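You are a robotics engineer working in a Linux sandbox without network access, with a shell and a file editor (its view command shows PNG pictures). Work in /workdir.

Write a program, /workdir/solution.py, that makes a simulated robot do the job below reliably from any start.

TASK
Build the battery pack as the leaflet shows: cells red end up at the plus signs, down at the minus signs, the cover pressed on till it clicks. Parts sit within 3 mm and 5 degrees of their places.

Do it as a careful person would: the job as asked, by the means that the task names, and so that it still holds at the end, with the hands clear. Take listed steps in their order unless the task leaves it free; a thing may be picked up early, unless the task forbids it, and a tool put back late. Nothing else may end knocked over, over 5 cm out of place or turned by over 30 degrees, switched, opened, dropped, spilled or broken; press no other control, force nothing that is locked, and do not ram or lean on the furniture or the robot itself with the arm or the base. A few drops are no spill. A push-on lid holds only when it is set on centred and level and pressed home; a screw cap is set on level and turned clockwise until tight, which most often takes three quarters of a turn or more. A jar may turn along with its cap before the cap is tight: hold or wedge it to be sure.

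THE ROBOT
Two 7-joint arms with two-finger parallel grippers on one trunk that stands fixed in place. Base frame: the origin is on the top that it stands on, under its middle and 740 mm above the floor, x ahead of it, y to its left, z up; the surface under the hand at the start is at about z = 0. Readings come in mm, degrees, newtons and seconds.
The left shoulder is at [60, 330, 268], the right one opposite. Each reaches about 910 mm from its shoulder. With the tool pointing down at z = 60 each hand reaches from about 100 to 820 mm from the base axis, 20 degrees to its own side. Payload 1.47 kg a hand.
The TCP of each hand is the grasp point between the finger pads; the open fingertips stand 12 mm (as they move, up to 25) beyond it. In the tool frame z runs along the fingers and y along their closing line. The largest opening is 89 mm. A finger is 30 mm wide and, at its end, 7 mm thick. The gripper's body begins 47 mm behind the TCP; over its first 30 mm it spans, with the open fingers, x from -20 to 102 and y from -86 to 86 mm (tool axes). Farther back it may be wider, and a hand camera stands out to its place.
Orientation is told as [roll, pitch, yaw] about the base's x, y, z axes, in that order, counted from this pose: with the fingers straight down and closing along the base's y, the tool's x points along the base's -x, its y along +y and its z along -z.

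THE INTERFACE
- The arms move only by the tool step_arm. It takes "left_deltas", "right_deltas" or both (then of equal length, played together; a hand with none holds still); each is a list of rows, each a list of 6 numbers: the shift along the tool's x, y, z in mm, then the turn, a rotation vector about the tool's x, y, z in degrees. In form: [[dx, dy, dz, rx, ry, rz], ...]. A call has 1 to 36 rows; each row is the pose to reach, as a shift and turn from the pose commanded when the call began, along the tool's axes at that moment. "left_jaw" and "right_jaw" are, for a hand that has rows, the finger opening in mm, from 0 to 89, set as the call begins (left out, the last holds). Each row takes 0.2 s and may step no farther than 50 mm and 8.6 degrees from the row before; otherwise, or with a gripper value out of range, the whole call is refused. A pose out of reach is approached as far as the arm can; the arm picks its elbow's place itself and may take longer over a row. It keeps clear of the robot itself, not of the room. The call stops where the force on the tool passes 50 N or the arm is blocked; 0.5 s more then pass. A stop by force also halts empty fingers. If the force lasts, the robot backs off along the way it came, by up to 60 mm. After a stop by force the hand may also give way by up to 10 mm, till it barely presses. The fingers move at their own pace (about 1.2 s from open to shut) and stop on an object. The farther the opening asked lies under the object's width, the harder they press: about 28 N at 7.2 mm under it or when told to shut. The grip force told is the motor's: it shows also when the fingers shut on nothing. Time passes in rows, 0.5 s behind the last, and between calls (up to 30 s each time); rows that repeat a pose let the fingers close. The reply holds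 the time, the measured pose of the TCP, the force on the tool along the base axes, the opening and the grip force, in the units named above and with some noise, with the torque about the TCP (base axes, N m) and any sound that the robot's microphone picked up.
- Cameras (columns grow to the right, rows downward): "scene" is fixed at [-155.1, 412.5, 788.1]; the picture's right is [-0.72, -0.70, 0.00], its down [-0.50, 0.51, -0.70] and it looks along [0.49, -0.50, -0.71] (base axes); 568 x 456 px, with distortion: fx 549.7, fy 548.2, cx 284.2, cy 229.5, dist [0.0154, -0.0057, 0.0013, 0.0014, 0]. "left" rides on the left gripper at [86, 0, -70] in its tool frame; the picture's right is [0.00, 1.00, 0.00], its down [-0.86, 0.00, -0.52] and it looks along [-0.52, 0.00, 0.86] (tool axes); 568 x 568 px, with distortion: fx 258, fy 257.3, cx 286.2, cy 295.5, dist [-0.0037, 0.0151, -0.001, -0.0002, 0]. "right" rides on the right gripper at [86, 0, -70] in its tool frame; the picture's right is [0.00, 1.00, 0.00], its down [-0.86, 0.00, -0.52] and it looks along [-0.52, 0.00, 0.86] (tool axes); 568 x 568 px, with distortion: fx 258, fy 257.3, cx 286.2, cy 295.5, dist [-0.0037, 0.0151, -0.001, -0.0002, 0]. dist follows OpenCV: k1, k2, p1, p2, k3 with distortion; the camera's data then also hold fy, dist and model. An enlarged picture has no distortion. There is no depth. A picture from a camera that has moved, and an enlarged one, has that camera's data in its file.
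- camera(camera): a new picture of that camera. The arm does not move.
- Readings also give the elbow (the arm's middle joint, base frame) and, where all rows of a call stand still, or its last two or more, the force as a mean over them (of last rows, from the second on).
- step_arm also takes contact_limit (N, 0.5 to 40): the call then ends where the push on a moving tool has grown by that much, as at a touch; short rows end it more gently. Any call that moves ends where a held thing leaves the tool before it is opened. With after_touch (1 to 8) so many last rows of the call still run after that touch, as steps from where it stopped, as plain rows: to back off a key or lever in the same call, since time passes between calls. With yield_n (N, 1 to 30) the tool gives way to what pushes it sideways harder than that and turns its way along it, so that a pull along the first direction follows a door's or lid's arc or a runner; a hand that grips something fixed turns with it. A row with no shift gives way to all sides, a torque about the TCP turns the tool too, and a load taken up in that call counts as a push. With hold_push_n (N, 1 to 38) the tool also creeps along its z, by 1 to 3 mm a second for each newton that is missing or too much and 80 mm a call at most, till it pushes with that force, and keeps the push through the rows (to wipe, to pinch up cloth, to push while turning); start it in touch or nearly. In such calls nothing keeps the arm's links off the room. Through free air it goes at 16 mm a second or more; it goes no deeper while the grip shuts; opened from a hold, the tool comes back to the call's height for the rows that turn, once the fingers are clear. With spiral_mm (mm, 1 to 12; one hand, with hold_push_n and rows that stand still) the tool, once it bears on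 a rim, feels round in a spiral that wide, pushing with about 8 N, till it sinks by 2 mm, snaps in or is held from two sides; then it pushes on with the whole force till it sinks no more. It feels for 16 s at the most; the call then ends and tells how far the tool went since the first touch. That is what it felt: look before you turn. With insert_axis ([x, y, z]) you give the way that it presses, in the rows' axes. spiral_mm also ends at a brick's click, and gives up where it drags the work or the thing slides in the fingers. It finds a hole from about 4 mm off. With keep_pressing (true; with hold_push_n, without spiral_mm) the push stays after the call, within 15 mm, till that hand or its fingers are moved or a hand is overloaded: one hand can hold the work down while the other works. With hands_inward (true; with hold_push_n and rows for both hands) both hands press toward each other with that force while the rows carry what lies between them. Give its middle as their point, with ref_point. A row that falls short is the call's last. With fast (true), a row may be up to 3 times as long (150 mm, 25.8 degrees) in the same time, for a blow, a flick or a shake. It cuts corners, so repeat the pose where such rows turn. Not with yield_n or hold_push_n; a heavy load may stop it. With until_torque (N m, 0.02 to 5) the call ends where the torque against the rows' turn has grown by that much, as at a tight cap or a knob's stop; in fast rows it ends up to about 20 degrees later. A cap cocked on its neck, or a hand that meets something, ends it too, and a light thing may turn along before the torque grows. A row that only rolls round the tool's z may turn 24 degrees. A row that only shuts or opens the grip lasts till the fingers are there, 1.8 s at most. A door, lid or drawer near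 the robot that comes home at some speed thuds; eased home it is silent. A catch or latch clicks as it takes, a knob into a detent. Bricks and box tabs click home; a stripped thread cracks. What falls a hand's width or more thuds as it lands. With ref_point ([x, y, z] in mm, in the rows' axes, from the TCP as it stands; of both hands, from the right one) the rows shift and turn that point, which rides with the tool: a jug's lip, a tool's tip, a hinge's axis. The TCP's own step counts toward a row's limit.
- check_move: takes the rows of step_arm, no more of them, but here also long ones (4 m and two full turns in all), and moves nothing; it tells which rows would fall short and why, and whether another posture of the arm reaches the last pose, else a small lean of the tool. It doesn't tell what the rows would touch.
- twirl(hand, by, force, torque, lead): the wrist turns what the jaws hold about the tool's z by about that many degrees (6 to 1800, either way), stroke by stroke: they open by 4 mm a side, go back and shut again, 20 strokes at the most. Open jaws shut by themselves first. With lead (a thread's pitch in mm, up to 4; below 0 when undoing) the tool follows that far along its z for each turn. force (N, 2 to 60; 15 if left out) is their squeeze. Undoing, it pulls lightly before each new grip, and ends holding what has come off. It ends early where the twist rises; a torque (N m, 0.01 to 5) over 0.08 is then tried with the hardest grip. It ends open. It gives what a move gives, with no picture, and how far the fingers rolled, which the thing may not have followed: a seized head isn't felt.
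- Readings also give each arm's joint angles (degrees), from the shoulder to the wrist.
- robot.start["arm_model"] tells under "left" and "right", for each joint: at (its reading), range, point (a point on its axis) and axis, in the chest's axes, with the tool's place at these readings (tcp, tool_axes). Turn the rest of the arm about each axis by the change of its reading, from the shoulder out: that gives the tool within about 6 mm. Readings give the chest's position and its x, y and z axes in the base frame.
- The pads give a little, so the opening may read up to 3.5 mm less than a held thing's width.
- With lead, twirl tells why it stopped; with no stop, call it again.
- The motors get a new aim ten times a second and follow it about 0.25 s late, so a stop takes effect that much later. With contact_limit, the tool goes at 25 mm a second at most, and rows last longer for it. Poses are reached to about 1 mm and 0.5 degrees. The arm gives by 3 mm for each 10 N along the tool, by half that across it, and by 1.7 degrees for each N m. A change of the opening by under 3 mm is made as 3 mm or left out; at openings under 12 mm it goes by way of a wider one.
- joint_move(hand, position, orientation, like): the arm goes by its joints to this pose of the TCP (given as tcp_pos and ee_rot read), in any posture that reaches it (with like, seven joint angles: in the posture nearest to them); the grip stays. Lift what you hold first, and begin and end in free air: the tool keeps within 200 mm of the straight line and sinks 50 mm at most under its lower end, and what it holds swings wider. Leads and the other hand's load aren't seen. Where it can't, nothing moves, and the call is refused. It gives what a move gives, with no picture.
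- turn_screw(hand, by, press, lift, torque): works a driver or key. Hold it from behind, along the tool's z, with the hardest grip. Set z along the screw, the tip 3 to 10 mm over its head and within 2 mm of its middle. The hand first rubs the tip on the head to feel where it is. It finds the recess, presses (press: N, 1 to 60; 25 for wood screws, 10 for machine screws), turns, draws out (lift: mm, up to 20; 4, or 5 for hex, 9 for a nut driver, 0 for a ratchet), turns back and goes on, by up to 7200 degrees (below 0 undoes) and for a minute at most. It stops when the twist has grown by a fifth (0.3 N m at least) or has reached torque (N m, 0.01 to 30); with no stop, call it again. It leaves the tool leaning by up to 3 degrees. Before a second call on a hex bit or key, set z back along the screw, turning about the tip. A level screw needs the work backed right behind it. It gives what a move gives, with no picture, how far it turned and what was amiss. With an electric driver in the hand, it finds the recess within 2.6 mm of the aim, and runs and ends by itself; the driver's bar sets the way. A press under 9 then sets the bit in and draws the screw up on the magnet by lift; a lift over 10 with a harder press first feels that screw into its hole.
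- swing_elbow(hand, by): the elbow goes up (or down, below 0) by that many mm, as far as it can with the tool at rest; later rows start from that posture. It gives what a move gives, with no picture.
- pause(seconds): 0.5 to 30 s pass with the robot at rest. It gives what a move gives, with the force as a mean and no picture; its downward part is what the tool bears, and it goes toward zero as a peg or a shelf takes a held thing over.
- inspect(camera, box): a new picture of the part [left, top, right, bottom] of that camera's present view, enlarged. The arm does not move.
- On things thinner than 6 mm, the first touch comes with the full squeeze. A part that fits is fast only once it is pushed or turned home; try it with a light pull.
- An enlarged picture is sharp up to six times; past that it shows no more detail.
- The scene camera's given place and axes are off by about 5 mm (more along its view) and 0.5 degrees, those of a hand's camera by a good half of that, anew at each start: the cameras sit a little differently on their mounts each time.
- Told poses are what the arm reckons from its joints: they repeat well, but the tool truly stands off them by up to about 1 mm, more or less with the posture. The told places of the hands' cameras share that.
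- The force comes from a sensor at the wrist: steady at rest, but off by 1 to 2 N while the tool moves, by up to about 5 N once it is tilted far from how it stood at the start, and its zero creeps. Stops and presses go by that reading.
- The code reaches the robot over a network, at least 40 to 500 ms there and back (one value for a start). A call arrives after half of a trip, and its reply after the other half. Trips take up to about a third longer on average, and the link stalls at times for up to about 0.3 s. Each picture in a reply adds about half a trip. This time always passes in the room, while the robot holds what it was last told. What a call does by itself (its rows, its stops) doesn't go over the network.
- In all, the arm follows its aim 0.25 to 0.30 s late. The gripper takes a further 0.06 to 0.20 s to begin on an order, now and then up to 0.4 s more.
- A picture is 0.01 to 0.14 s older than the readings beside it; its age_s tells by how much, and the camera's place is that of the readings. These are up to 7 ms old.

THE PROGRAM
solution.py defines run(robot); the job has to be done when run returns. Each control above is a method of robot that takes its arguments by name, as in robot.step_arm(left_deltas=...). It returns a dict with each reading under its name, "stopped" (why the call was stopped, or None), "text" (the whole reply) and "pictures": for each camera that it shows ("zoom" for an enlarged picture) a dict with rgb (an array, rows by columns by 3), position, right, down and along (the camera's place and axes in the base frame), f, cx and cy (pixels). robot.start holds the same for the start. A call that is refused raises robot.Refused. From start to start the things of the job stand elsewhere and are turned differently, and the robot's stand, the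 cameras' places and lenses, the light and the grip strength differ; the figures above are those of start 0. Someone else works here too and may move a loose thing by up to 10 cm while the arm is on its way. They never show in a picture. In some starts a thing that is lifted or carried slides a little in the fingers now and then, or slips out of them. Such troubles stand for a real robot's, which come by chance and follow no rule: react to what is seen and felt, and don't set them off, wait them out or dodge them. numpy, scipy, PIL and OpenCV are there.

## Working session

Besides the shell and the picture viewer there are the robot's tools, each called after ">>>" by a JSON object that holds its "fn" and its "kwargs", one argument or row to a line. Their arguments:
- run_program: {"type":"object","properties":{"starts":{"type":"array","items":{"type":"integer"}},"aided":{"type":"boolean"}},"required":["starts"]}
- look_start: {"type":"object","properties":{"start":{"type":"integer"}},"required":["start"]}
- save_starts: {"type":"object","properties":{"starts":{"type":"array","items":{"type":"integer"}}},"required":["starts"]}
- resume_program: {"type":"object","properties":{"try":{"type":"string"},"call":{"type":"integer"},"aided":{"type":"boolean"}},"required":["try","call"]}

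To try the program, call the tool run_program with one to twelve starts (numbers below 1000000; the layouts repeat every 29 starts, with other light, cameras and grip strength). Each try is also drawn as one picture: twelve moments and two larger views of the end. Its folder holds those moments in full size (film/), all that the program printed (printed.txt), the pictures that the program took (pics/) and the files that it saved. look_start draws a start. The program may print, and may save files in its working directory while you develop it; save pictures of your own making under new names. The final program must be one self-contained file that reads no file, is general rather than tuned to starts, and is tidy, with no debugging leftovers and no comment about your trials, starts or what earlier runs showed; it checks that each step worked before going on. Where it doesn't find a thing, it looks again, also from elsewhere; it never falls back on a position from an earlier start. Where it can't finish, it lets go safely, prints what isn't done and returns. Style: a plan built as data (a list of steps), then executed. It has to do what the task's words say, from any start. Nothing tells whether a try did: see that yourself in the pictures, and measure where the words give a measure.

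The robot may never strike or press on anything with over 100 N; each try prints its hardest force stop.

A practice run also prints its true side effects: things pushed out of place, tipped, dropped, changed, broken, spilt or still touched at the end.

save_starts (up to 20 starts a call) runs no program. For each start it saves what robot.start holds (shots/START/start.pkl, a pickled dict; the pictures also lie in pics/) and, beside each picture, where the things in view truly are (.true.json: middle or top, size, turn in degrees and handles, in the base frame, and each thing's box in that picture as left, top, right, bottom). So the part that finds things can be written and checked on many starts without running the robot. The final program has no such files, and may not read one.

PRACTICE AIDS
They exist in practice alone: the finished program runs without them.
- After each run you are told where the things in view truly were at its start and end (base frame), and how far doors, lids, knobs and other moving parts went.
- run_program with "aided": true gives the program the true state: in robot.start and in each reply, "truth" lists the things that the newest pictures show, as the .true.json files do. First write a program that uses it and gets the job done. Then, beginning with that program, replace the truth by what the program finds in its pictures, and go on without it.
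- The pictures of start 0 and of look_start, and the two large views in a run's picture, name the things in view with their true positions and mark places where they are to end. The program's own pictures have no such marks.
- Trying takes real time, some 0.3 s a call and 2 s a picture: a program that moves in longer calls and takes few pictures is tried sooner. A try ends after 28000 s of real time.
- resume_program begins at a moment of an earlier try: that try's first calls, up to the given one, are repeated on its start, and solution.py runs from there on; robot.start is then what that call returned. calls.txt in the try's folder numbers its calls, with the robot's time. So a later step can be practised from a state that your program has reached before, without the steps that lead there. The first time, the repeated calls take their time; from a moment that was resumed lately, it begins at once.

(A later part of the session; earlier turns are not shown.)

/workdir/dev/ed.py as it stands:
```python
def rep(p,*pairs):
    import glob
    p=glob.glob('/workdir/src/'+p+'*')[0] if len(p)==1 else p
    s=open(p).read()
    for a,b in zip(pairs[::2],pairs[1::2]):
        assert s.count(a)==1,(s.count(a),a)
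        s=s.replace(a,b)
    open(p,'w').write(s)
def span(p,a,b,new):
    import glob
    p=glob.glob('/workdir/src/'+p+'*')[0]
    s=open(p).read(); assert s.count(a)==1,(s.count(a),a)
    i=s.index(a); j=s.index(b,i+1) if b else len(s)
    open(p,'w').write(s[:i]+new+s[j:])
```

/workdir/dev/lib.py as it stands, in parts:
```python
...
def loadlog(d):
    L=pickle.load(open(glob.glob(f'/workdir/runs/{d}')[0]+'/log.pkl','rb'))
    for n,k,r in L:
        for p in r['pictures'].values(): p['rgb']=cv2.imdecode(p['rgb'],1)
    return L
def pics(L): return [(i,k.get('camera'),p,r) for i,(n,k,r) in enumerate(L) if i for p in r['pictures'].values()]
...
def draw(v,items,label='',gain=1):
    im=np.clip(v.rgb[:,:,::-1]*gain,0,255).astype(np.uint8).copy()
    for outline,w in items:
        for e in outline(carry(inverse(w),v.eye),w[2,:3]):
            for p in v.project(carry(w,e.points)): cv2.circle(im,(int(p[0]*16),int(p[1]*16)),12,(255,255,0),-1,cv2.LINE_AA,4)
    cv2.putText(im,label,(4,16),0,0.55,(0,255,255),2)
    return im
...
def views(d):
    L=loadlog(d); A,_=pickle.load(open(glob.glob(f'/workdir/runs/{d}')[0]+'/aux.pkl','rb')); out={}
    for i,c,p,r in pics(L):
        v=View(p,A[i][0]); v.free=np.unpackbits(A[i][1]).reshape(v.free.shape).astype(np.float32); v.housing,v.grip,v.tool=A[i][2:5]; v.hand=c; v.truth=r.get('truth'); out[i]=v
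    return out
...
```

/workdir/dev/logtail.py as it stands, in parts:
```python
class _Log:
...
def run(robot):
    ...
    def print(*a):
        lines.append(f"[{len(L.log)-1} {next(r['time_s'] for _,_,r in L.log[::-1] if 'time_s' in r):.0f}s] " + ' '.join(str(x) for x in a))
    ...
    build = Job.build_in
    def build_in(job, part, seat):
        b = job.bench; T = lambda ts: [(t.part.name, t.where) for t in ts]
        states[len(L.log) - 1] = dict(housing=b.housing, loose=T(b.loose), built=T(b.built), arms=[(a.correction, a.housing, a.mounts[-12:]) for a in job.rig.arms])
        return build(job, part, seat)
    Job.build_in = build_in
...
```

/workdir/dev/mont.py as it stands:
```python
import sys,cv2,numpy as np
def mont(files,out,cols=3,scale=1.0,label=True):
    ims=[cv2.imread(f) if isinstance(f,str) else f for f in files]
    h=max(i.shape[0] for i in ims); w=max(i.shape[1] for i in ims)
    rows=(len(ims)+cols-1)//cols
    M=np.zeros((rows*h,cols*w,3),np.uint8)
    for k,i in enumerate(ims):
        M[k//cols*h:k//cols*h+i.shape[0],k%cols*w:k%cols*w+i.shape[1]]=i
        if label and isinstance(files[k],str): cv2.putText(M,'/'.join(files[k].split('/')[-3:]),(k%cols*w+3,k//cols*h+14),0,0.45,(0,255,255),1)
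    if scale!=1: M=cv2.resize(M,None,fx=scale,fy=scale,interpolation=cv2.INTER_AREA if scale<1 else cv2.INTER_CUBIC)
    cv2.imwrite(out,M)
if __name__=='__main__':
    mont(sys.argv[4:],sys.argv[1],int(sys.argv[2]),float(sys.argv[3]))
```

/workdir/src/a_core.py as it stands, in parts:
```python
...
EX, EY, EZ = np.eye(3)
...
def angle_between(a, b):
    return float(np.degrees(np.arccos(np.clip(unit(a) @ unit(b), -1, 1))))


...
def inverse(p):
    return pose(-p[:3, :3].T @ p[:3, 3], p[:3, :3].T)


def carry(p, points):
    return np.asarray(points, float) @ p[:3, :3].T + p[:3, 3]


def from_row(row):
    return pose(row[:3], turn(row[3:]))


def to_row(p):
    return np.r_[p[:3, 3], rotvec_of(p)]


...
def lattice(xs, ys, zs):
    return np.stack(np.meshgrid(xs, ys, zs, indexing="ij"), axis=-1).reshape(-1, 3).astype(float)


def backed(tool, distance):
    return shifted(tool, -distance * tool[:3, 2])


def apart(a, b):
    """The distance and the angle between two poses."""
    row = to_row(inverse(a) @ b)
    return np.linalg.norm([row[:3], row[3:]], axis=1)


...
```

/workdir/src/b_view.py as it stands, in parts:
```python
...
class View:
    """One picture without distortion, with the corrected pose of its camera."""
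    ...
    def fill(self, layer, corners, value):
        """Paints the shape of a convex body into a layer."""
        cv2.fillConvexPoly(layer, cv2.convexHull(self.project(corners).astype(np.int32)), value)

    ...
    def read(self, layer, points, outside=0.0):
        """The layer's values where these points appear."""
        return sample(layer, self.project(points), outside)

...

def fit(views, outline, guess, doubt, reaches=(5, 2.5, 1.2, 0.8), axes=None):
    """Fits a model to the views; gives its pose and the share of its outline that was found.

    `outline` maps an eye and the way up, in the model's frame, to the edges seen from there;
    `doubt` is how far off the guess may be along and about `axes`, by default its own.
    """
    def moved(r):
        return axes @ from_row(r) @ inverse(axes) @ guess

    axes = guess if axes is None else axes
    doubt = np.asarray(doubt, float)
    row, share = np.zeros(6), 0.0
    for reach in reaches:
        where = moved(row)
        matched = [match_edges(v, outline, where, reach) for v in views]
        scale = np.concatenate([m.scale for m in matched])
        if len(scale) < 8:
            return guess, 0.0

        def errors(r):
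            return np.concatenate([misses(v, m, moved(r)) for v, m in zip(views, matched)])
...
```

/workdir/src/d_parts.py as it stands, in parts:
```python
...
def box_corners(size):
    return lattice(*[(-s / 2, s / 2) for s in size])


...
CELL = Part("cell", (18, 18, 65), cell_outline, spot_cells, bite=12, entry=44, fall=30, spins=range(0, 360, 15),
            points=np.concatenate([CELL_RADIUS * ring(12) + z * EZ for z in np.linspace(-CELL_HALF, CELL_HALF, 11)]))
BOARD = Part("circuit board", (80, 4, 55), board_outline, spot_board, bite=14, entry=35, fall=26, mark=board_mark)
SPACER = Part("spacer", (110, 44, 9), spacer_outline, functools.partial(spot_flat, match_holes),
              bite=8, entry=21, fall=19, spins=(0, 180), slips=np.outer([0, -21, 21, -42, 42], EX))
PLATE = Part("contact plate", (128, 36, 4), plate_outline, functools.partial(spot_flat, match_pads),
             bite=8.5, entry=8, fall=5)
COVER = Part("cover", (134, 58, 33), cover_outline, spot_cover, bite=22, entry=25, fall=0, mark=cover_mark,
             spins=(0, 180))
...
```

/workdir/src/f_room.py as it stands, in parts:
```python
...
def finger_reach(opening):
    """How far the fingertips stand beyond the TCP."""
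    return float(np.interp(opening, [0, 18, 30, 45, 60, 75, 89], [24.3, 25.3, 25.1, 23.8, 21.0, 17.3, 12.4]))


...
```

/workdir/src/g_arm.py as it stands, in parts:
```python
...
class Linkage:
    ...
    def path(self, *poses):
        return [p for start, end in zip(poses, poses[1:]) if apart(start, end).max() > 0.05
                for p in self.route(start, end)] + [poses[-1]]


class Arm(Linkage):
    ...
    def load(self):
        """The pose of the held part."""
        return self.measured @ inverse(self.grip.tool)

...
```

```bash
cd /workdir && sed -i 's/def build_in(job, part, seat):/def build_in(job, part, seat, last_seen=None):/; s/return build(job, part, seat)/return build(job, part, seat, last_seen)/' dev/logtail.py && cat dev/inj.py; cat dev/call.py; cat dev/t24.py; cat dev/lib.py; tail -n 62 runs/017_start104/log.txt | cut -c1-170 | head -n 48
```

```text
# dev only: opens the fingers on the way to practise recovery
_ODDS = {"cell": 0.2, "circuit board": 0.75, "spacer": 0.8, "contact plate": 0.8, "cover": 0.8}
TRIES = 4
_step, _build = Arm.step, Job.build_in
_state = {"left": None}
def _inj_step(arm, poses, jaw=None, **o):
    if arm.grip and not o and jaw is None and _state["left"] is not None and not arm.rig.other(arm).grip:
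        k = _state["left"]
        if k >= len(poses):
            _state["left"] -= len(poses)
        else:
            _state["left"] = None
            if k: _step(arm, poses[:k])
            grip, arm.grip = arm.grip, None
            DBG('DROP', grip.part.name, arm.measured[:3, 3])
            _step(arm, poses[k:k + 3], arm.opening + 5)
            arm.grip = grip
            _step(arm, [arm.aim], 0)
    return _step(arm, poses, jaw, **o)
Arm.step = _inj_step
def _inj_build(job, part, seat):
    rng = _state.setdefault("rng", np.random.default_rng(int(abs(sum(job.rig.robot.start["left_tcp_pos"])) * 10)))
    _state["left"] = int(rng.integers(1, 14)) if rng.random() < _ODDS[part.name] else None
    try: _build(job, part, seat)
    except Trouble as t:
        DBG('GAVE UP', t)
        if job.holder(): job.set_down(job.holder())
        job.bench.built.append(Thing(part, shifted(seat, -500 * EZ)))
Job.build_in = _inj_build
import pickle,sys,glob,numpy as np
np.set_printoptions(precision=1,suppress=True,linewidth=170)
L=pickle.load(open(glob.glob('/workdir/runs/'+sys.argv[1])[0]+'/log.pkl','rb'))
for i in range(int(sys.argv[2]),int(sys.argv[-1])+1):
    n,k,r=L[i]
    if n=='inspect': print(i,'inspect',k['camera']); continue
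    h=k.get('hand') or ('left' if 'left_deltas' in k else 'right')
    rows=k.get(h+'_deltas',[[]])
    print(i,h[0],len(rows),np.array(rows[-1]),{a:b for a,b in k.items() if 'deltas' not in a and n=='step_arm'},r[h+'_tcp_pos'],r[h+'_ee_rot'],'F',r[h+'_contact_force'],'w',r[h+'_grip_width'],np.round(r[h+'_joint angles']).astype(int),' | '.join(r['text'].split('chest axes')[1].split('\n')[1:]).replace('the force on the tool changed by as much as was asked; the commanded pose now lies on the row\'s line, as far along as the tool got','touch')[:260])
from lib import *
import sys
# run from to x y z ...
ims=[]; a=sys.argv[3:]
for k in range(0,len(a),6):
    V=views('016_start'+a[k] if a[k].isdigit() else a[k]); c=np.array(a[k+3:k+6],float)
    for i in [i for i in V if int(a[k+1])<=i<=int(a[k+2])]:
        v=V[i]; half=int(min(390,85*v.focal/carry(inverse(v.camera),c[None])[0,2]))
        if v.read(np.ones_like(v.free),c[None])[0]>0.5: ims.append(cv2.resize(crop(v,[],c,half,128/half,f'{a[k]}:{i}'),(256,256)))
mont(ims,'/workdir/view/a.png',int(sys.argv[1]),float(sys.argv[2]))
import glob
exec(''.join(open(f).read() for f in sorted(glob.glob('/workdir/src/*.py'))))
np.set_printoptions(precision=2,suppress=True,linewidth=170)
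import pickle
from mont import mont
def loadlog(d):
    L=pickle.load(open(glob.glob(f'/workdir/runs/{d}')[0]+'/log.pkl','rb'))
    for n,k,r in L:
        for p in r['pictures'].values(): p['rgb']=cv2.imdecode(p['rgb'],1)
    return L
def pics(L): return [(i,k.get('camera'),p,r) for i,(n,k,r) in enumerate(L) if i for p in r['pictures'].values()]
def meas(r,h): return pose(r[h+'_tcp_pos'],Rotation.from_euler('xyz',r[h+'_ee_rot'],degrees=True).as_matrix()@POINT_DOWN)
def draw(v,items,label='',gain=1):
    im=np.clip(v.rgb[:,:,::-1]*gain,0,255).astype(np.uint8).copy()
    for outline,w in items:
        for e in outline(carry(inverse(w),v.eye),w[2,:3]):
            for p in v.project(carry(w,e.points)): cv2.circle(im,(int(p[0]*16),int(p[1]*16)),12,(255,255,0),-1,cv2.LINE_AA,4)
    cv2.putText(im,label,(4,16),0,0.55,(0,255,255),2)
    return im
DBG=print
def views(d):
    L=loadlog(d); A,_=pickle.load(open(glob.glob(f'/workdir/runs/{d}')[0]+'/aux.pkl','rb')); out={}
    for i,c,p,r in pics(L):
        v=View(p,A[i][0]); v.free=np.unpackbits(A[i][1]).reshape(v.free.shape).astype(np.float32); v.housing,v.grip,v.tool=A[i][2:5]; v.hand=c; v.truth=r.get('truth'); out[i]=v
    return out
def crop(v,items,c,half=45,k=4,label=''):
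    p=v.project(np.array([c],float))[0].astype(int)
    a=np.pad(np.clip(v.rgb[...,::-1]*1.3,0,255),((400,400),(400,400),(0,0)))
    p=np.clip(p,-100,660)
    im=cv2.resize(a[p[1]+400-half:p[1]+400+half,p[0]+400-half:p[0]+400+half].astype(np.uint8),None,fx=k,fy=k)
    for outline,w in items:
        for e in outline(carry(inverse(w),v.eye),w[2,:3]):
            for q in (v.project(carry(w,e.points))-p+half+.5)*k: cv2.circle(im,(int(q[0]),int(q[1])),1,(255,255,0),-1)
    cv2.putText(im,label,(4,16),0,0.5,(0,255,255),1)
    return im
[223 363s]   posture right 11 -> 25 [ -2. -35.  31. 152.  20.  61. -30.] [ 32. -30.   0. 152.  -0.  58. -13.] False
[227 369s]   take 1.0 [-0.9   0.8   0.39  0.15 -0.6  -0.01]
[229 374s]   shut 58.0 26.9 [ 0.2 -0.7  0.4]
[232 379s]   track 0.78 [ 0.21  0.25  0.21 -0.    0.   -0.14]
[233 379s]   sits 0.87 [-0.    0.02 -0.04  0.06  0.15  0.06]
[235 381s]   in hand 0.84 [-2.37  0.04  6.6  -0.08 -6.13 -0.06]
[237 383s]   in hand 0.85 [ 0.11 -0.1  -0.16 -0.05  0.03 -0.02]
[238 385s]   insert [0. 0.] [ 0.26 -0.38 24.19] rel 0 [-0.1 -0.9  0. ]
[243 390s]   track 0.74 [ 0.23 -0.24  0.24 -0.   -0.   -0.4 ]
[244 390s]   sits 0.74 [-0.12  0.24 -0.07  0.08  0.06  0.31]
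[246 392s]   in hand 0.85 [-0.04 -0.03 -0.03 -0.02  0.02  0.03]
[247 394s]   insert [0. 0.] [-0.14 -0.   23.97] rel 0 [ 0.3 -0.4 -0.2]
[249 397s]   insert [1. 0.] [-0.04  0.2  25.07] rel 0 [ 0.1 -0.6 -0.9]
[251 400s]   insert [0. 1.] [-0.74  0.3  25.07] rel 0 [ 0.3 -1.2 -0.7]
[253 403s]   insert [-1.  0.] [ 0.66 -0.5  19.47] rel 0 [ 0.5 -1.3  0.7]
[254 405s]   insert [-1.  0.] [-0.14 -1.5  18.17] rel 0 [-0.2 -1.8 -0.8]
[258 409s]   track 0.68 [-0.83  0.22 -0.2   0.   -0.    0.45]
[259 409s]   sits 0.86 [-0.24 -0.06  0.29  0.    0.24  0.08]
[261 411s]   in hand 0.69 [ 0.07 -0.02 -0.11 -0.   -0.04 -0.06]
[262 414s]   insert [0. 0.] [ 0.73 -0.68 20.99] rel 0 [ 0.  -1.2  0.7]
[263 415s]   insert [0. 0.] [-0.17 -0.38 20.99] rel 0 [ 0.8 -3.   0.1]
[267 419s]   track 0.62 [ 0.66 -0.59 -0.3   0.   -0.   -0.31]
[268 419s]   sits 0.7 [-0.03  0.06  0.11  0.04 -0.02  0.2 ]
[270 421s]   in hand 0.71 [ 0.13 -0.02 -0.1   0.07 -0.06 -0.05]
[271 424s]   insert [0. 0.] [ 0.8   0.2  19.22] rel 0 [ 0.9 -1.   0.6]
[272 426s]   insert [0. 0.] [ 0.3  -0.2  19.12] rel 0 [ 0.2 -1.   0.4]
[274 428s] Trying again: the cover does not go in.
[276 429s]   track 0.65 [ 0.35  0.15  0.21  0.   -0.    0.22]
[277 429s]   sits 0.61 [-0.05 -0.01  0.17  0.03  0.11  0.09]
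[279 432s]   in hand 0.71 [ 0.25  0.13 -0.12  0.03 -0.51  0.04]
[280 434s]   insert [0. 0.] [ 0.19 -0.05 19.72] rel 0 [ 0.2 -0.3  0.1]
[281 436s]   insert [0. 0.] [ 0.19  0.15 19.32] rel 0 [ 0.4 -0.7 -0.1]
[285 440s]   track 0.64 [-0.08  0.02  0.01  0.   -0.   -0.02]
[286 440s]   sits 0.7 [-0.37  0.1   0.19  0.06  0.01  0.15]
[288 442s]   in hand 0.71 [ 0.27  0.12 -0.15 -0.01 -0.56 -0.02]
[289 445s]   insert [0. 0.] [ 0.48 -0.1  18.74] rel 0 [-0.2 -1.1  0.8]
[290 446s]   insert [0. 0.] [ 0.48 -0.6  18.74] rel 0 [ 0.  -0.8 -0.7]
[294 450s]   track 0.5 [-0.83 -0.4  -0.08  0.   -0.    0.03]
[295 450s]   sits 0.75 [-0.25  0.04  0.37  0.07  0.05  0.2 ]
[297 453s]   in hand 0.71 [ 0.04 -0.02 -0.11 -0.01 -0.04 -0.03]
[298 456s]   insert [0. 0.] [ 0.25 -0.02 19.85] rel 0 [ 0.4 -2.1  0.5]
[299 457s]   insert [0. 0.] [-0.25 -0.02 19.75] rel 0 [ 0.2 -0.7  0. ]
[303 461s]   track 0.64 [ 0.76  0.06  0.04  0.   -0.    0.09]
[304 461s]   sits 0.82 [-0.16 -0.04  0.5   0.01  0.17  0.09]
[306 463s]   in hand 0.71 [ 0.23  0.   -0.3  -0.02 -0.57 -0.  ]
[307 466s]   insert [0. 0.] [ 0.59 -0.42 19.18] rel 0 [ 0.2 -1.2  0.5]
[308 467s]   insert [0. 0.] [-0.41  0.68 19.18] rel 0 [ 0.3 -0.8  0. ]
[310 470s] Trying again: the cover does not go in.
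```

```bash
cd /workdir/dev && export OMP_NUM_THREADS=1 && sed -i 's/def _inj_build(job, part, seat):/def _inj_build(job, part, seat, last_seen=None):/; s/try: _build(job, part, seat)/try: _build(job, part, seat, last_seen)/' inj.py && cat > t40.py <<'E'
from lib import *
import sys
# run ids... : in-hand views with the NEXT recorded grip
V=views(sys.argv[1]); P={p.name:p for p in (CELL,BOARD,SPACER,PLATE,COVER)}
ims=[]; ks=sorted(V)
for i in map(int,sys.argv[3:]):
    v=V[i]; n=V[ks[min(ks.index(i)+1,len(ks)-1)]]; g=n.grip or v.grip
    ims.append(draw(v,[(P[g[0]].outline,v.tool@inverse(g[1]))] if g else [],str(i),1.3))
mont(ims,'/workdir/view/a.png',int(sys.argv[2]),1)
E
python3 t40.py 017_start104 2 237 246 261 306; python3 call.py 017_start104 236 254 | cut -c1-200
```

```text
236 r 2 [ 0.5 -0.  -6.7  0.1  6.1  0.1] {} [345.5, -149.6, 137.1] [-0.2, 13.7, -90.1] F [0.1, -0.5, -0.6] w 58.0 [ 51 -24 -25 157   4  39 -66] 
237 inspect right
238 r 12 [-8.3  0.2 34.3  0.  -0.  -0.1] {'contact_limit': 4} [346.0, -149.5, 126.2] [-0.2, 13.6, -90.1] F [-0.1, -0.9, 0.0] w 58.0 [ 51 -22 -26 158   4  36 -67] stopped in row 7 (right hand): touch
239 r 2 [ 1.  -0.1 -2.3 -0.   0.  -0.1] {} [346.5, -148.5, 129.1] [-0.2, 13.7, -89.7] F [0.4, -0.7, -0.7] w 58.0 [ 51 -23 -26 158   4  37 -67] 
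240 r 1 [ 0.5 -0.  -2.2 -0.  -0.   0. ] {'contact_limit': 12} [346.3, -148.8, 130.9] [-0.2, 13.7, -89.7] F [0.1, -0.4, -0.6] w 58.0 [ 51 -23 -26 157   4  38 -67] 
241 r 3 [  9.7  -0.1 -39.9   0.    0.    0. ] {} [346.0, -149.0, 171.9] [-0.2, 13.7, -89.7] F [0.1, -0.3, -0.8] w 58.0 [ 49 -28 -23 154   2  46 -64] 
242 r 4 [-71.1  -0.6   8.3  -0.1  -0.    0.1] {} [345.7, -215.9, 147.4] [0.2, 13.6, -90.0] F [-0.1, -0.6, -0.8] w 58.0 [ 42 -33 -29 160  -3  45 -72] 
243 inspect right
244 inspect right
245 r 4 [62.4 -0.1 25.5  0.   0.   0.3] {} [345.7, -148.7, 137.5] [0.2, 13.6, -90.0] F [0.0, -0.8, -1.0] w 58.0 [ 50 -24 -24 157   4  39 -66] 
246 inspect right
247 r 12 [-8.4 -0.  34.   0.1 -0.   0. ] {'contact_limit': 4} [345.4, -149.3, 126.2] [0.2, 13.5, -90.1] F [0.3, -0.4, -0.2] w 58.0 [ 51 -23 -25 158   4  36 -66] stopped in row 7 (right hand): touch
248 r 2 [ 0.6  0.  -2.4  0.1  0.   0. ] {} [345.2, -149.3, 128.6] [-0.2, 13.8, -90.2] F [0.2, -0.5, -0.7] w 58.0 [ 51 -23 -25 158   5  37 -67] 
249 r 10 [-5.3  0.2 25.9 -0.  -0.   0. ] {'contact_limit': 4} [345.5, -149.1, 127.3] [-0.2, 13.8, -90.1] F [0.1, -0.6, -0.9] w 58.0 [ 51 -23 -25 158   5  37 -67] stopped in row 5 (right hand): touch
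250 r 2 [ 1.4 -0.  -2.2 -0.  -0.   0. ] {} [345.3, -148.5, 128.9] [-0.3, 13.6, -90.2] F [-0.1, -3.1, -0.7] w 58.0 [ 51 -23 -25 158   5  37 -66] 
251 r 11 [-7.3 -0.8 26.3 -0.1  0.   0. ] {'contact_limit': 4} [344.8, -149.0, 127.3] [-0.2, 13.7, -90.1] F [0.3, -1.2, -0.7] w 58.0 [ 51 -23 -25 158   5  37 -67] stopped in row 6 (right hand): touch
252 r 2 [ 0.3 -0.1 -2.5 -0.  -0.   0. ] {} [344.1, -148.5, 128.8] [-0.2, 13.8, -90.2] F [0.1, -0.8, -0.8] w 58.0 [ 50 -23 -25 158   5  37 -67] 
253 r 11 [-7.7  1.2 26.2 -0.  -0.   0. ] {'contact_limit': 4} [346.2, -149.8, 121.7] [-0.2, 13.6, -90.2] F [0.5, -1.3, 0.7] w 58.0 [ 51 -22 -26 158   5  36 -68] stopped in row 8 (right hand): touch
254 r 7 [-5.1 -0.2 18.8 -0.   0.   0. ] {'contact_limit': 4} [345.4, -150.8, 120.4] [-0.3, 13.7, -90.2] F [-0.2, -1.8, -0.8] w 58.0 [ 51 -22 -26 158   6  36 -68] stopped in row 4 (right hand): touch
```

View /workdir/view/a.png

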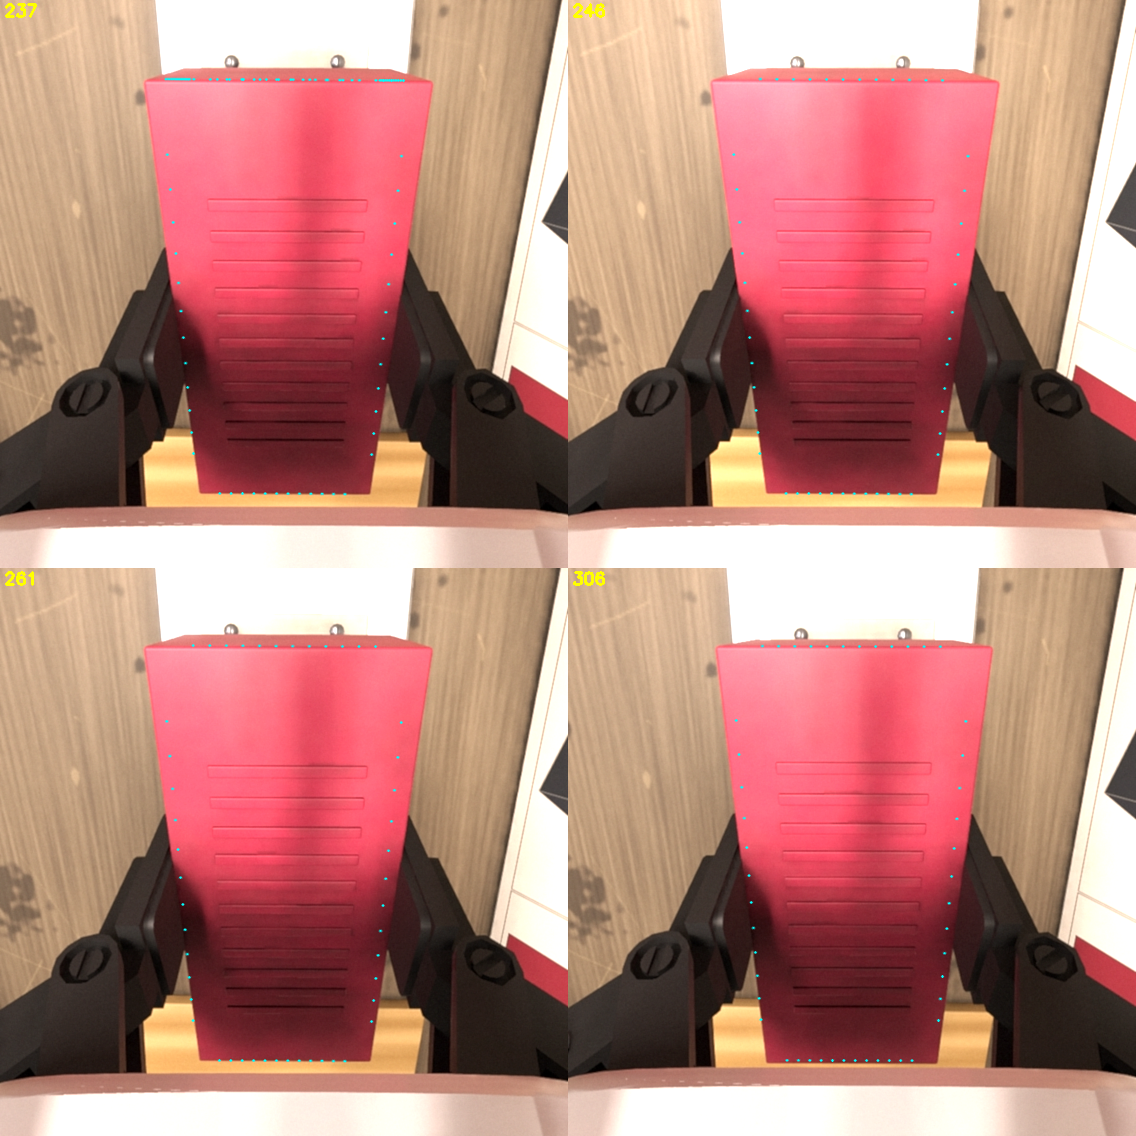

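```bash
cd /workdir/dev && export OMP_NUM_THREADS=1 && cat > t41.py <<'E'
from lib import *
import sys
P={p.name:p for p in (CELL,BOARD,SPACER,PLATE,COVER)}
ims=[]
for run,i,nxt in (('017_start104',235,0),('017_start111',166,0),('017_start111',166,1),('017_start111',168,1)):
    V=views(run); ks=sorted(V)
    v=V[i]; n=V[ks[ks.index(i)+nxt]]; g=n.grip
    v.rgb=v.rgb+ (1-v.free)[...,None]*np.array([0,45,0])
    ims.append(draw(v,[(P[g[0]].outline,v.tool@inverse(g[1]))],f'{i} {nxt}',1.3))
mont(ims,'/workdir/view/a.png',2,1)
E
python3 t41.py; grep -n "in hand\|pick\|insert\|take" ../runs/017_start111/log.txt | awk -F'[][ ]' '$2>150 && $2<180' | cut -c1-170
```

```text
131:[153 259s]   in hand 0.79 [ 0.09 -0.07 -0.03 -0.34 -0.99  0.04]
132:[154 264s]   insert [0. 0.] [-0.12 -0.2  14.31] rel 14.2 [ 0.   0.  -0.7]
135:[157 266s]   pick 0 left [444.71 337.03  35.8 ] tool [444.66 337.03  73.82] 90.0 -0.0 -0.0 0.0 open 20.0
136:[159 269s]   take 1.0 [ 0.87 -0.63  0.33  0.16  0.42  0.25]
139:[166 280s]   in hand 0.85 [-1.75 -0.99  4.29 -0.01  0.34  0.54]
140:[168 281s]   in hand 0.85 [-0.06 -0.06  0.07  0.01  0.03  0.08]
141:[169 285s]   insert [0. 0.] [ 0.76  0.39 28.  ] rel 12.1 [ 0.1  1.  -0.5]
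142:[170 286s]   insert [0. 0.] [ 0.36  0.09 27.8 ] rel 12.1 [-0.2  0.4 -0.6]
144:[176 292s]   in hand 0.87 [-0.31 -0.01  0.76  0.1   0.21  0.02]
145:[177 296s]   insert [0. 0.] [ 0.52  0.11 28.26] rel 11.4 [ 0.3  0.7 -0.1]
146:[178 297s]   insert [0. 0.] [ 0.32  0.21 28.26] rel 11.4 [0.6 0.8 0.1]
```

View /workdir/view/a.png

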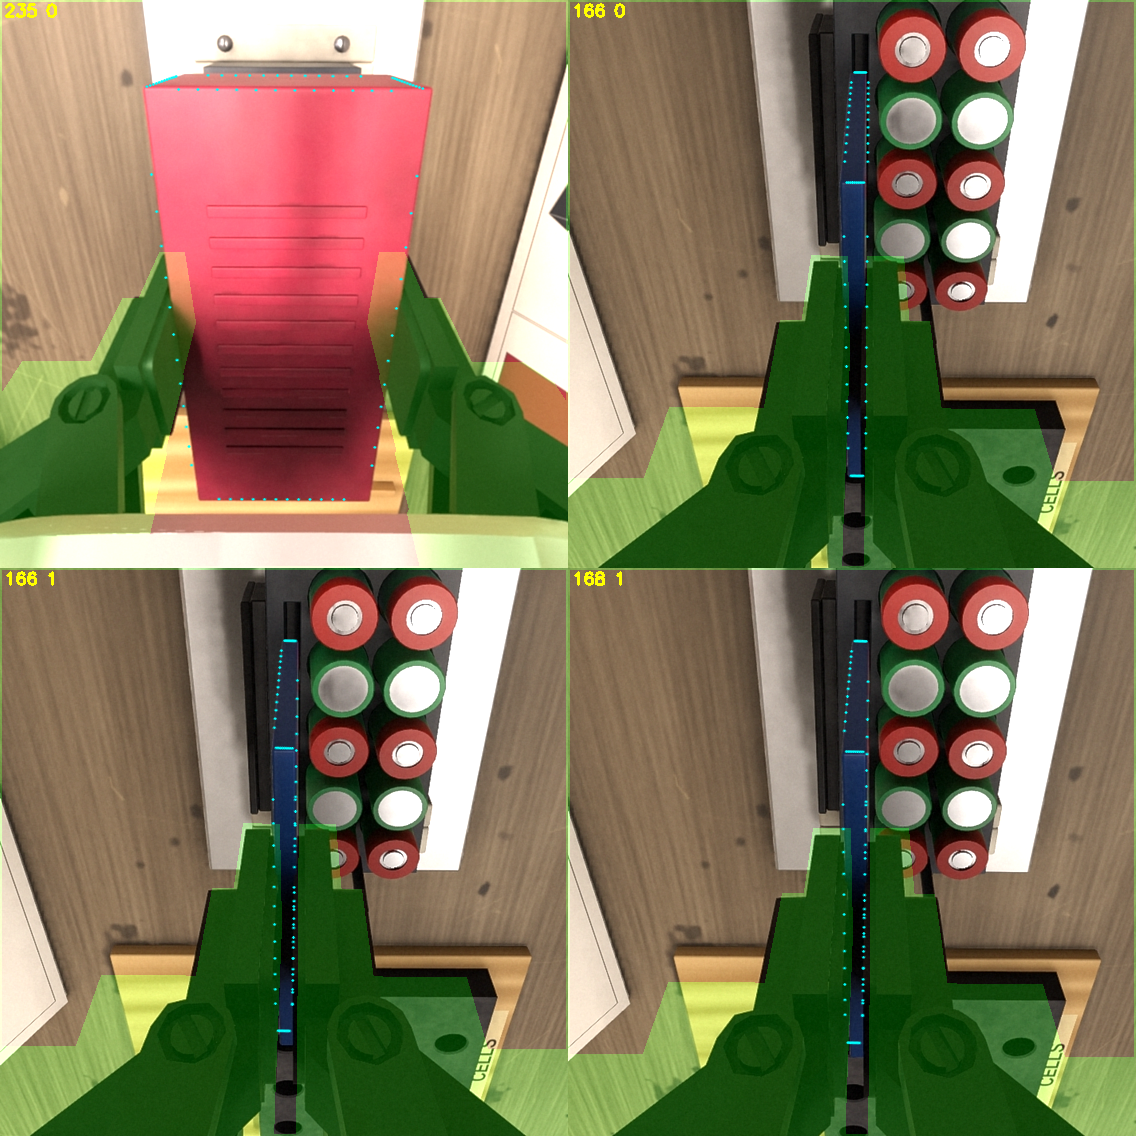

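```bash
cd /workdir/dev && export OMP_NUM_THREADS=1 && nproc && ls -d ../runs/*/aux.pkl | sed 's/.*runs\///; s/\/aux.pkl//' | tr '\n' ' ' && cat > handset.py <<'E'
from lib import *
import re,os
from multiprocessing import Pool
def one(d):
    d=os.path.basename(os.path.dirname(d))
    txt=open(f'/workdir/runs/{d}/log.txt').read().split('\n')
    want={}; first=True
    for l in txt:
        m=re.match(r'\[(\d+) \d+s\] +(\w+)',l)
        if not m: continue
        if m[2]=='shut': first=True
        if m[2]=='in':
            if first: want[int(m[1])]=l
            first=False
    try:
        L=loadlog(d); A,_=pickle.load(open(f'/workdir/runs/{d}/aux.pkl','rb'))
    except Exception as e: return []
    out=[]
    for i,c,p,r in pics(L):
        if i in want and len(A[i])>=5 and A[i][3]:
            p=dict(p); p['rgb']=cv2.imencode('.png',p['rgb'])[1]
            out.append(dict(run=d,i=i,pic=p,corr=A[i][0],grip=A[i][3],tool=A[i][4],opening=r[c+'_grip_width'],truth=r.get('truth'),line=want[i]))
    return out
if __name__=='__main__':
    with Pool(4) as P: R=sum(P.map(one,sorted(glob.glob('/workdir/runs/*/aux.pkl'))),[])
    pickle.dump(R,open('handset.pkl','wb'))
    import collections; print(collections.Counter((r['grip'][0],r['truth'] is not None) for r in R))
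    print([r['truth'] for r in R if r['truth']][0][:2])
E
python3 handset.py; python3 - <<'E'
from lib import *
V=views('017_start104'); v=V[235]
c=inverse(v.tool)@v.camera
for px in ((284,515),(100,517),(20,522)):
    d=c[:3,:3]@np.linalg.inv(v.matrix)@[*px,1]; print(c[:3,3], c[:3,3]+d*(-47-c[2,3])/d[2])
E
```

```text
1
011_start14 012_start1 012_start3 013_start1 013_start14 013_start16 013_start2 013_start3 013_start9 014_start14 015_start14 015_start15 015_start18 015_start19 015_start22 015_start28 015_start3 015_start4 015_start5 015_start6 015_start7 015_start9 016_start29 016_start30 016_start31 016_start37 016_start38 016_start39 016_start40 016_start41 016_start42 016_start43 016_start49 016_start54 017_start100 017_start104 017_start107 017_start108 017_start110 017_start111 017_start113 017_start114 017_start95 017_start97 017_start98 017_start99 [ 85.97  -0.27 -69.44] [ 24.23   0.13 -47.  ]
[ 85.97  -0.27 -69.44] [ 23.56 -24.58 -47.  ]
[ 85.97  -0.27 -69.44] [ 21.96 -35.88 -47.  ]multiprocessing.pool.RemoteTraceback: 
"""
Traceback (most recent call last):
  File "/workdir/dev/handset.py", line 22, in one
    out.append(dict(run=d,i=i,pic=p,corr=A[i][0],grip=A[i][3],tool=A[i][4],opening=r[c+'_grip_width'],truth=r.get('truth'),line=want[i]))
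                                                                                   ~^^^^^^^^^^^^^^^^^
KeyError: 'left_grip_width'
"""

The above exception was the direct cause of the following exception:

Traceback (most recent call last):
  File "/workdir/dev/handset.py", line 25, in <module>
    with Pool(4) as P: R=sum(P.map(one,sorted(glob.glob('/workdir/runs/*/aux.pkl'))),[])
                             ~~~~~^^^^^^^^^^^^^^^^^^^^^^^^^^^^^^^^^^^^^^^^^^^^^^^^^^
KeyError: 'left_grip_width'
```

```bash
cd /workdir/dev && export OMP_NUM_THREADS=1 && python3 - <<'E'
s=open('handset.py').read()
s=s.replace("opening=r[c+'_grip_width']","opening=next(q[c+'_grip_width'] for _,_,q in L[i::-1] if c+'_grip_width' in q)")
s=s.replace("with Pool(4) as P: R=sum(P.map(one,sorted(glob.glob('/workdir/runs/*/aux.pkl'))),[])","R=sum(map(one,sorted(glob.glob('/workdir/runs/*/aux.pkl'))),[])")
open('handset.py','w').write(s)
E
time python3 handset.py
```

```text
Counter({('cell', False): 322, ('cell', True): 135, ('circuit board', False): 31, ('spacer', False): 30, ('contact plate', False): 26, ('cover', False): 26, ('circuit board', True): 16, ('contact plate', True): 12, ('cover', True): 11, ('spacer', True): 10})
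[{'name': 'green cell', 'centre': [228.0, 193.0, 42.0], 'size': [18.0, 18.0, 65.0], 'yaw': -143.0, 'tilt': 0, 'foot_top_z': [9.0, 74.0]}, {'name': 'green cell', 'centre': [272.0, 144.0, 44.0], 'size': [18.0, 18.0, 65.0], 'yaw': -90.0, 'tilt': 180, 'foot_top_z': [11.0, 76.0]}]
real	0m36.645s
user	0m34.517s
sys	0m1.612s
```

```bash
cd /workdir/dev && export OMP_NUM_THREADS=1 && rm -rf ../src_bak2 && cp -r ../src ../src_bak2 && cat > t42.py <<'E'
from lib import *
import sys
R=pickle.load(open('handset.pkl','rb')); P={p.name:p for p in (CELL,BOARD,SPACER,PLATE,COVER)}
names={'cell':'green cell'}
for r in R:
    if not r['truth']: continue
    e=r['tool']@inverse(r['grip'][1]); part=P[r['grip'][0]]
    c=[t for t in r['truth'] if part.name.split()[-1] in t['name'] and 'centre' in t]
    if not c: print(r['run'],r['i'],part.name,'no truth'); continue
    t=min(c,key=lambda t:np.linalg.norm(t['centre']-e[:3,3]))
    d=(t['centre']-e[:3,3])@r['tool'][:3,:3]
    dt=t['tilt']-angle_between(e[:3,2],EZ)
    row=np.array(r['line'].split('[')[2].strip(' ]').split(),float)
    if np.abs(d).max()>2.2 or abs(dt)>2 or np.abs(row).max()>1.6: print(r['run'],r['i'],part.name,'true off',d.round(1),round(dt,1),'|',r['line'].split('hand')[1])
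E
python3 t42.py
```

```text
016_start29 330 contact plate true off [ 9.   0.6 -8.9] 2.9 |  0.43 [  2.25  -0.34  -1.73   0.02 -14.26   0.1 ]
016_start30 138 cell true off [0.1 0.3 1. ] -1.1 |  0.88 [ 0.11  0.34  0.42 -0.   -2.3  -0.15]
016_start30 249 cell true off [-0.2  0.1  3.1] 0.2 |  0.85 [ 1.59  0.55  1.39  0.02 -1.14 -0.  ]
016_start30 340 spacer true off [0.  0.  1.3] 179.9 |  0.94 [ 0.36  0.64  0.07 -0.1  -0.29 -0.35]
016_start31 241 spacer true off [19.7 -0.4 -1.2] -0.2 |  0.78 [-0.16  0.51  0.17 -0.01  0.09 -0.42]
016_start37 196 cell true off [-1.3 -3.5  1.1] 0.2 |  0.97 [-0.52 -0.34 -0.47 -0.03  0.    0.02]
016_start37 269 circuit board true off [ 1.5  0.2 -1.3] -0.3 |  0.9 [ 1.21 -0.54 -1.65  0.04 -0.43 -0.17]
016_start38 781 circuit board true off [ 0.5 -0.6  2.2] 0.3 |  1.0 [-0.45 -0.52  1.09 -0.09  3.9  -0.03]
016_start38 863 cover true off [ 2.1 -0.3  4.4] 2.0 |  0.99 [ 1.64 -0.37  4.27  0.09 -2.14  0.05]
016_start39 330 cover true off [ 0.8 -0.2 -0.6] 179.8 |  0.91 [ 0.46 -0.3   0.18 -0.1  -0.96  0.07]
016_start39 412 cover true off [0.2 0.4 0.1] 179.7 |  1.0 [ 0.49 -0.11  0.02 -0.03  0.18 -0.23]
016_start40 30 cell true off [-2.2  0.   2. ] -0.3 |  0.99 [-0.58 -0.27  0.46 -0.18 -0.7  -0.  ]
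016_start40 161 cell true off [-2.3 -0.4  1.2] -0.6 |  0.87 [-0.06 -0.11  0.42 -0.08 -0.67 -0.  ]
016_start40 174 cell true off [-2.6  0.4  1.7] 0.3 |  0.85 [-0.05 -0.07  0.58  0.09 -1.03  0.  ]
016_start41 45 cell true off [-2.3  0.9  0.7] 0.8 |  0.89 [-0.43 -0.52 -0.35 -0.24 -0.62 -0.  ]
016_start41 68 cell true off [-2.3  0.9  0.4] 0.8 |  0.97 [-0.   -0.5  -0.19 -0.63 -0.61 -0.  ]
016_start41 124 cell true off [-2.6  0.2  1.2] 0.1 |  0.86 [ 0.24 -0.68  0.02 -0.2  -0.95 -0.  ]
016_start41 137 cell true off [-2.2  0.4  0.5] -1.8 |  0.58 [-0.28 -0.29  0.03 -0.32 -0.78 -0.  ]
016_start41 152 cell true off [-2.9  0.4  0.9] 0.1 |  0.79 [ 0.49 -0.59 -0.23 -0.08 -1.15 -0.  ]
016_start41 165 cell true off [-3.   0.7  1.1] 0.1 |  0.68 [ 0.03 -0.57 -0.1  -0.18 -0.93 -0.  ]
016_start41 278 cover true off [-18.1  -1.6  35.3] 18.7 |  0.0 [ 0.  0.  0.  0.  0. -0.]
016_start43 34 cell true off [-2.2 -0.3  0.3] -0.2 |  1.0 [-0.22  0.02 -0.3   0.38 -0.64  0.  ]
016_start43 93 cell true off [-2.5 -0.6  0.3] 0.6 |  0.89 [-0.13  0.2   0.34  0.   -0.34  0.03]
016_start43 134 cell true off [ 0.1 -2.4  1.4] 2.6 |  0.44 [ 1.31  0.31  0.11  0.04 -0.45 -0.  ]
016_start43 166 cell true off [ 0.9 -1.1  2.3] -1.2 |  0.83 [ 0.15 -0.43  2.91  0.01 -2.12  0.21]
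016_start43 209 cell true off [-2.8 -0.8  0.4] 0.1 |  0.88 [ 0.27  0.3  -0.36  0.2  -1.29  0.  ]
016_start43 237 cell true off [-2.3  0.2  0.4] 0.2 |  0.84 [ 0.1   0.37 -0.35 -0.01 -0.85  0.  ]
016_start43 248 cell true off [ 2.7  0.6 -1. ] -0.0 |  0.99 [ 2.56  0.21 -0.55  0.02 -0.81 -0.02]
016_start49 220 circuit board true off [ 0.6 -0.5 -0.4] 175.8 |  0.83 [ 0.08 -0.28  0.39 -0.14  0.91  0.05]
016_start49 267 spacer true off [-0.8 -0.3  0.9] 2.9 |  0.93 [ 0.    0.24 -0.21 -0.02  2.72 -0.04]
016_start54 198 circuit board true off [ 0.9 -0.5 -0.1] 179.8 |  0.74 [-1.99  0.1   4.12  0.32  0.35 -0.05]
```

```bash
cd /workdir/dev && export OMP_NUM_THREADS=1 && python3 - <<'E'
from ed import *
rep('b','''def fit(views, outline, guess, doubt, reaches=(5, 2.5, 1.2, 0.8), axes=None):''','''def fit(views, outline, guess, doubt, reaches=(5, 2.5, 1.2, 0.8), axes=None, start=np.zeros(6)):''',
'''    `doubt` is how far off the guess may be along and about `axes`, by default its own.
''','''    `doubt` is how far off the guess may be along and about `axes`, by default its own,
    and `start` how far from the guess to begin.
''',
'''    row, share = np.zeros(6), 0.0
''','''    row, share = np.asarray(start, float), 0.0
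''')
s=open('../src/d_parts.py').read().rstrip('\n')+'''


def fit_in_hand(part, view, expected, pads):
    """Fits a held part, which can only have slid along the pads; the less it has slid, the likelier."""
    best = 0.0, expected
    for tilt, slide in itertools.product((0, 7, -7, 15, -15, 25, -25), ((0, 0, 0), (0, 0, 6), (6, 0, 2), (-6, 0, 2))):
        seen, share = fit([view], part.outline, expected, (3, 1, 3, 0.5, 5, 0.5), (4, 2, 1, 0.7), pads, [*slide, 0, tilt, 0])
        rating = share - 0.012 * apart(pads, seen @ inverse(expected) @ pads).sum() ** 0.8
        if rating > best[0]:
            best = rating, seen
        if best[0] > 0.8:
            break
    return best


'''
open('../src/d_parts.py','w').write(s)
E
cat > t43.py <<'E'
from lib import *
import sys,time
R=pickle.load(open('handset.pkl','rb')); P={p.name:p for p in (CELL,BOARD,SPACER,PLATE,COVER)}
def mk(r):
    p=dict(r['pic']); p['rgb']=cv2.imdecode(p['rgb'],1); v=View(p,r['corr'])
    v.fill(v.free,carry(r['tool'],lattice([-22,25],[-66,66],[-60,-47])),0)
    part=P[r['grip'][0]]
    return part,v,r['tool']@inverse(r['grip'][1]),backed(r['tool'],part.bite/2-finger_reach(r['opening']))
def rel(pads,a,b): return to_row(inverse(pads)@b@inverse(a)@pads)
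if __name__=='__main__':
  rng=np.random.default_rng(1); N=int(sys.argv[2]); ims=[]
  for name in sys.argv[1].split(','):
    rows=[];rat=[];errs=[];t0=time.time()
    for r in [r for r in R if name in r['grip'][0]][::int(sys.argv[3]) if name=='cell' else 1]:
        part,v,e,pads=mk(r)
        a,s=fit_in_hand(part,v,e,pads); d=rel(pads,e,s); rows.append(d); rat.append(a)
        if np.abs(d).max()>2 or a<0.5:
            print(r['run'],r['i'],name,round(a,2),d.round(1),'| was',r['line'].split('hand')[1][:5]); ims.append(draw(v,[(part.outline,s)],f"{r['run']} {r['i']}",1.3))
        if a<0.4: continue
        for k in range(N):
            j=np.array([rng.uniform(-5,5),0,rng.uniform(0,8),0,rng.uniform(-10,10),0])
            a2,s2=fit_in_hand(part,v,pads@inverse(from_row(j))@inverse(pads)@s,pads)
            err=np.linalg.norm(carry(s2,box_corners(part.size))-carry(s,box_corners(part.size)),axis=1).max(); errs.append(err)
            if err>3 and len(sys.argv)>4: print('   pert',r['run'],r['i'],j[::2].round(1),round(a,2),round(a2,2),rel(pads,s,s2)[::2].round(1))
    print(name,len(rows),'rating',np.percentile(rat,[5,25,50]).round(2),'mean',np.median(rows,axis=0),'p90',np.percentile(np.abs(rows),90,axis=0),'pert',errs and np.percentile(errs,[50,75,90,95]).round(1),'t',round((time.time()-t0)/len(rows)/(N+1),2))
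  if ims: mont(ims[:12],'/workdir/view/a.png',4,0.6)
E
python3 t43.py cover,board,spacer,plate,cell 2 6
```

```text
016_start38 863 cover 0.92 [ 1.7 -0.4  4.4  0.1 -2.2  0.1] | was  0.99
016_start41 278 cover 0.04 [ 0.9 -0.2  1.6  0.  -0.2  0. ] | was  0.0 
017_start95 230 cover 0.9 [-0.  -0.5  3.8 -0.1 -0.7  0.2] | was  0.84
cover 37 rating [0.75 0.85 0.89] mean [ 0.11 -0.11  0.09 -0.02 -0.64  0.01] p90 [0.82 0.83 0.7  0.1  1.06 0.23] pert [0.1 0.4 1.1 1.9] t 0.07
013_start3 205 board 0.74 [ 2.  -0.5 -2.9 -0.3  1.7  0.2] | was  0.69
013_start9 154 board 0.61 [-4.2 -0.7 -2.9 -0.6 10.5  0.2] | was  0.56
016_start38 781 board 0.91 [-0.5 -0.5  1.1 -0.1  3.9 -0. ] | was  1.0 
016_start49 220 board 0.82 [-0.9 -0.3 -0.5  0.   3.2  0.1] | was  0.83
board 47 rating [0.74 0.84 0.89] mean [ 0.35 -0.06 -0.38  0.05 -0.43 -0.01] p90 [1.03 0.77 1.25 0.21 1.09 0.36] pert [ 0.2  4.9 11.  13.2] t 0.14
013_start3 219 spacer 0.17 [ 2.2 -0.4  3.8  0.  -5.1 -0.2] | was  0.27
016_start49 267 spacer 0.9 [-0.1  0.2 -0.2 -0.   2.7 -0. ] | was  0.93
017_start108 194 spacer 0.88 [ 0.1 -0.6  3.  -0.  -0.  -0. ] | was  0.91
017_start98 220 spacer 0.97 [ 0.5  0.5  2.6 -0.  -0.3  0.4] | was  1.0 
spacer 40 rating [0.8  0.9  0.92] mean [ 0.04  0.03  0.07 -0.    0.02 -0.03] p90 [0.42 0.62 0.55 0.14 0.34 0.35] pert [0.  0.1 0.1 0.2] t 0.09
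013_start1 177 plate 0.92 [ 0.2 -0.8  2.1  0.1 -0.5  0. ] | was  1.0 
016_start29 330 plate 0.51 [ 5.6 -0.7 -7.1 -0.   1.7  0.2] | was  0.43
plate 38 rating [0.86 0.89 0.92] mean [-0.19 -0.11  0.24  0.03 -0.49  0.02] p90 [0.51 0.75 0.55 0.12 0.69 0.33] pert [0.1 0.7 1.2 1.3] t 0.06
013_start16 123 cell 0.59 [-1.9  0.1  2.5 -0.3 -6.3 -0. ] | was  0.66
cell 77 rating [0.67 0.76 0.81] mean [-0.03 -0.12  0.03 -0.06 -0.69 -0.  ] p90 [0.93 0.78 0.79 0.57 1.41 0.03] pert [0.9 2.5 3.8 4.4] t 0.24
```

```bash
cd /workdir/dev && export OMP_NUM_THREADS=1 && sed -i "s#mont(ims\[:12\],'/workdir/view/a.png',4,0.6)#mont(ims[:8],'/workdir/view/a.png',4,0.75)#" t43.py && python3 t43.py board 2 6 v | grep pert | head -n 20
```

```text
   pert 013_start1 146 [ 0.1  7.6 -7.1] 0.84 0.6 [-3.7 -4.4 10.4]
   pert 013_start16 244 [-4.7  6.   0.8] 0.84 0.6 [ 3.  -6.2 -1.3]
   pert 013_start2 152 [-1.7  6.3 -3.9] 0.83 0.68 [-2.6 -2.3  6.1]
   pert 013_start3 205 [-3.   2.1  5. ] 0.74 0.8 [ 1.4  0.7 -2.8]
   pert 013_start3 205 [-2.2  3.9  9.6] 0.74 0.77 [ 2.3  1.  -4.5]
   pert 013_start9 154 [4.6 5.8 0.8] 0.61 0.54 [-0.5 -3.5 -3.4]
   pert 013_start9 154 [-2.2  1.3  9.4] 0.61 0.81 [ 3.4 -3.5  1.9]
   pert 015_start15 181 [-4.6  4.2 -0.8] 0.84 0.69 [ 1.7 -3.4 -0.7]
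   pert 015_start15 181 [-4.4  5.1  7.1] 0.84 0.68 [ 2.8  1.4 -5.2]
   pert 015_start19 194 [-3.5  6.6  3.7] 0.94 0.74 [ 2.4 -5.1 -1. ]
   pert 015_start22 188 [ 3.6  7.  -0.6] 0.88 0.68 [-2.7 -2.7  6.9]
   pert 015_start28 191 [ 2.2  6.7 -4.4] 0.86 0.77 [-2.7 -3.3  7.9]
   pert 015_start3 181 [-2.8  5.1  6.1] 0.92 0.66 [-0.3 -5.7 -7.1]
   pert 015_start4 170 [-4.8  5.4  8.4] 0.9 0.73 [ 5.4 -3.5 -6.4]
   pert 015_start5 165 [3.3 7.1 3.2] 0.92 0.68 [-1.6 -1.2  3.7]
   pert 015_start5 165 [-2.5  6.1 -5.8] 0.92 0.71 [ 2.8 -5.8 -1.2]
   pert 016_start29 252 [-1.6  4.3 -6.1] 0.91 0.73 [-1.8 -1.7  4.3]
   pert 016_start37 269 [4.7 6.2 5.8] 0.85 0.83 [-1.2 -8.3 -9.9]
   pert 016_start37 269 [2.6 4.8 8.4] 0.85 0.86 [-1.9 -4.3 -9.9]
   pert 016_start38 797 [ 0.1  6.3 -4.1] 0.91 0.71 [ 0.6 -3.9 -0.2]
```

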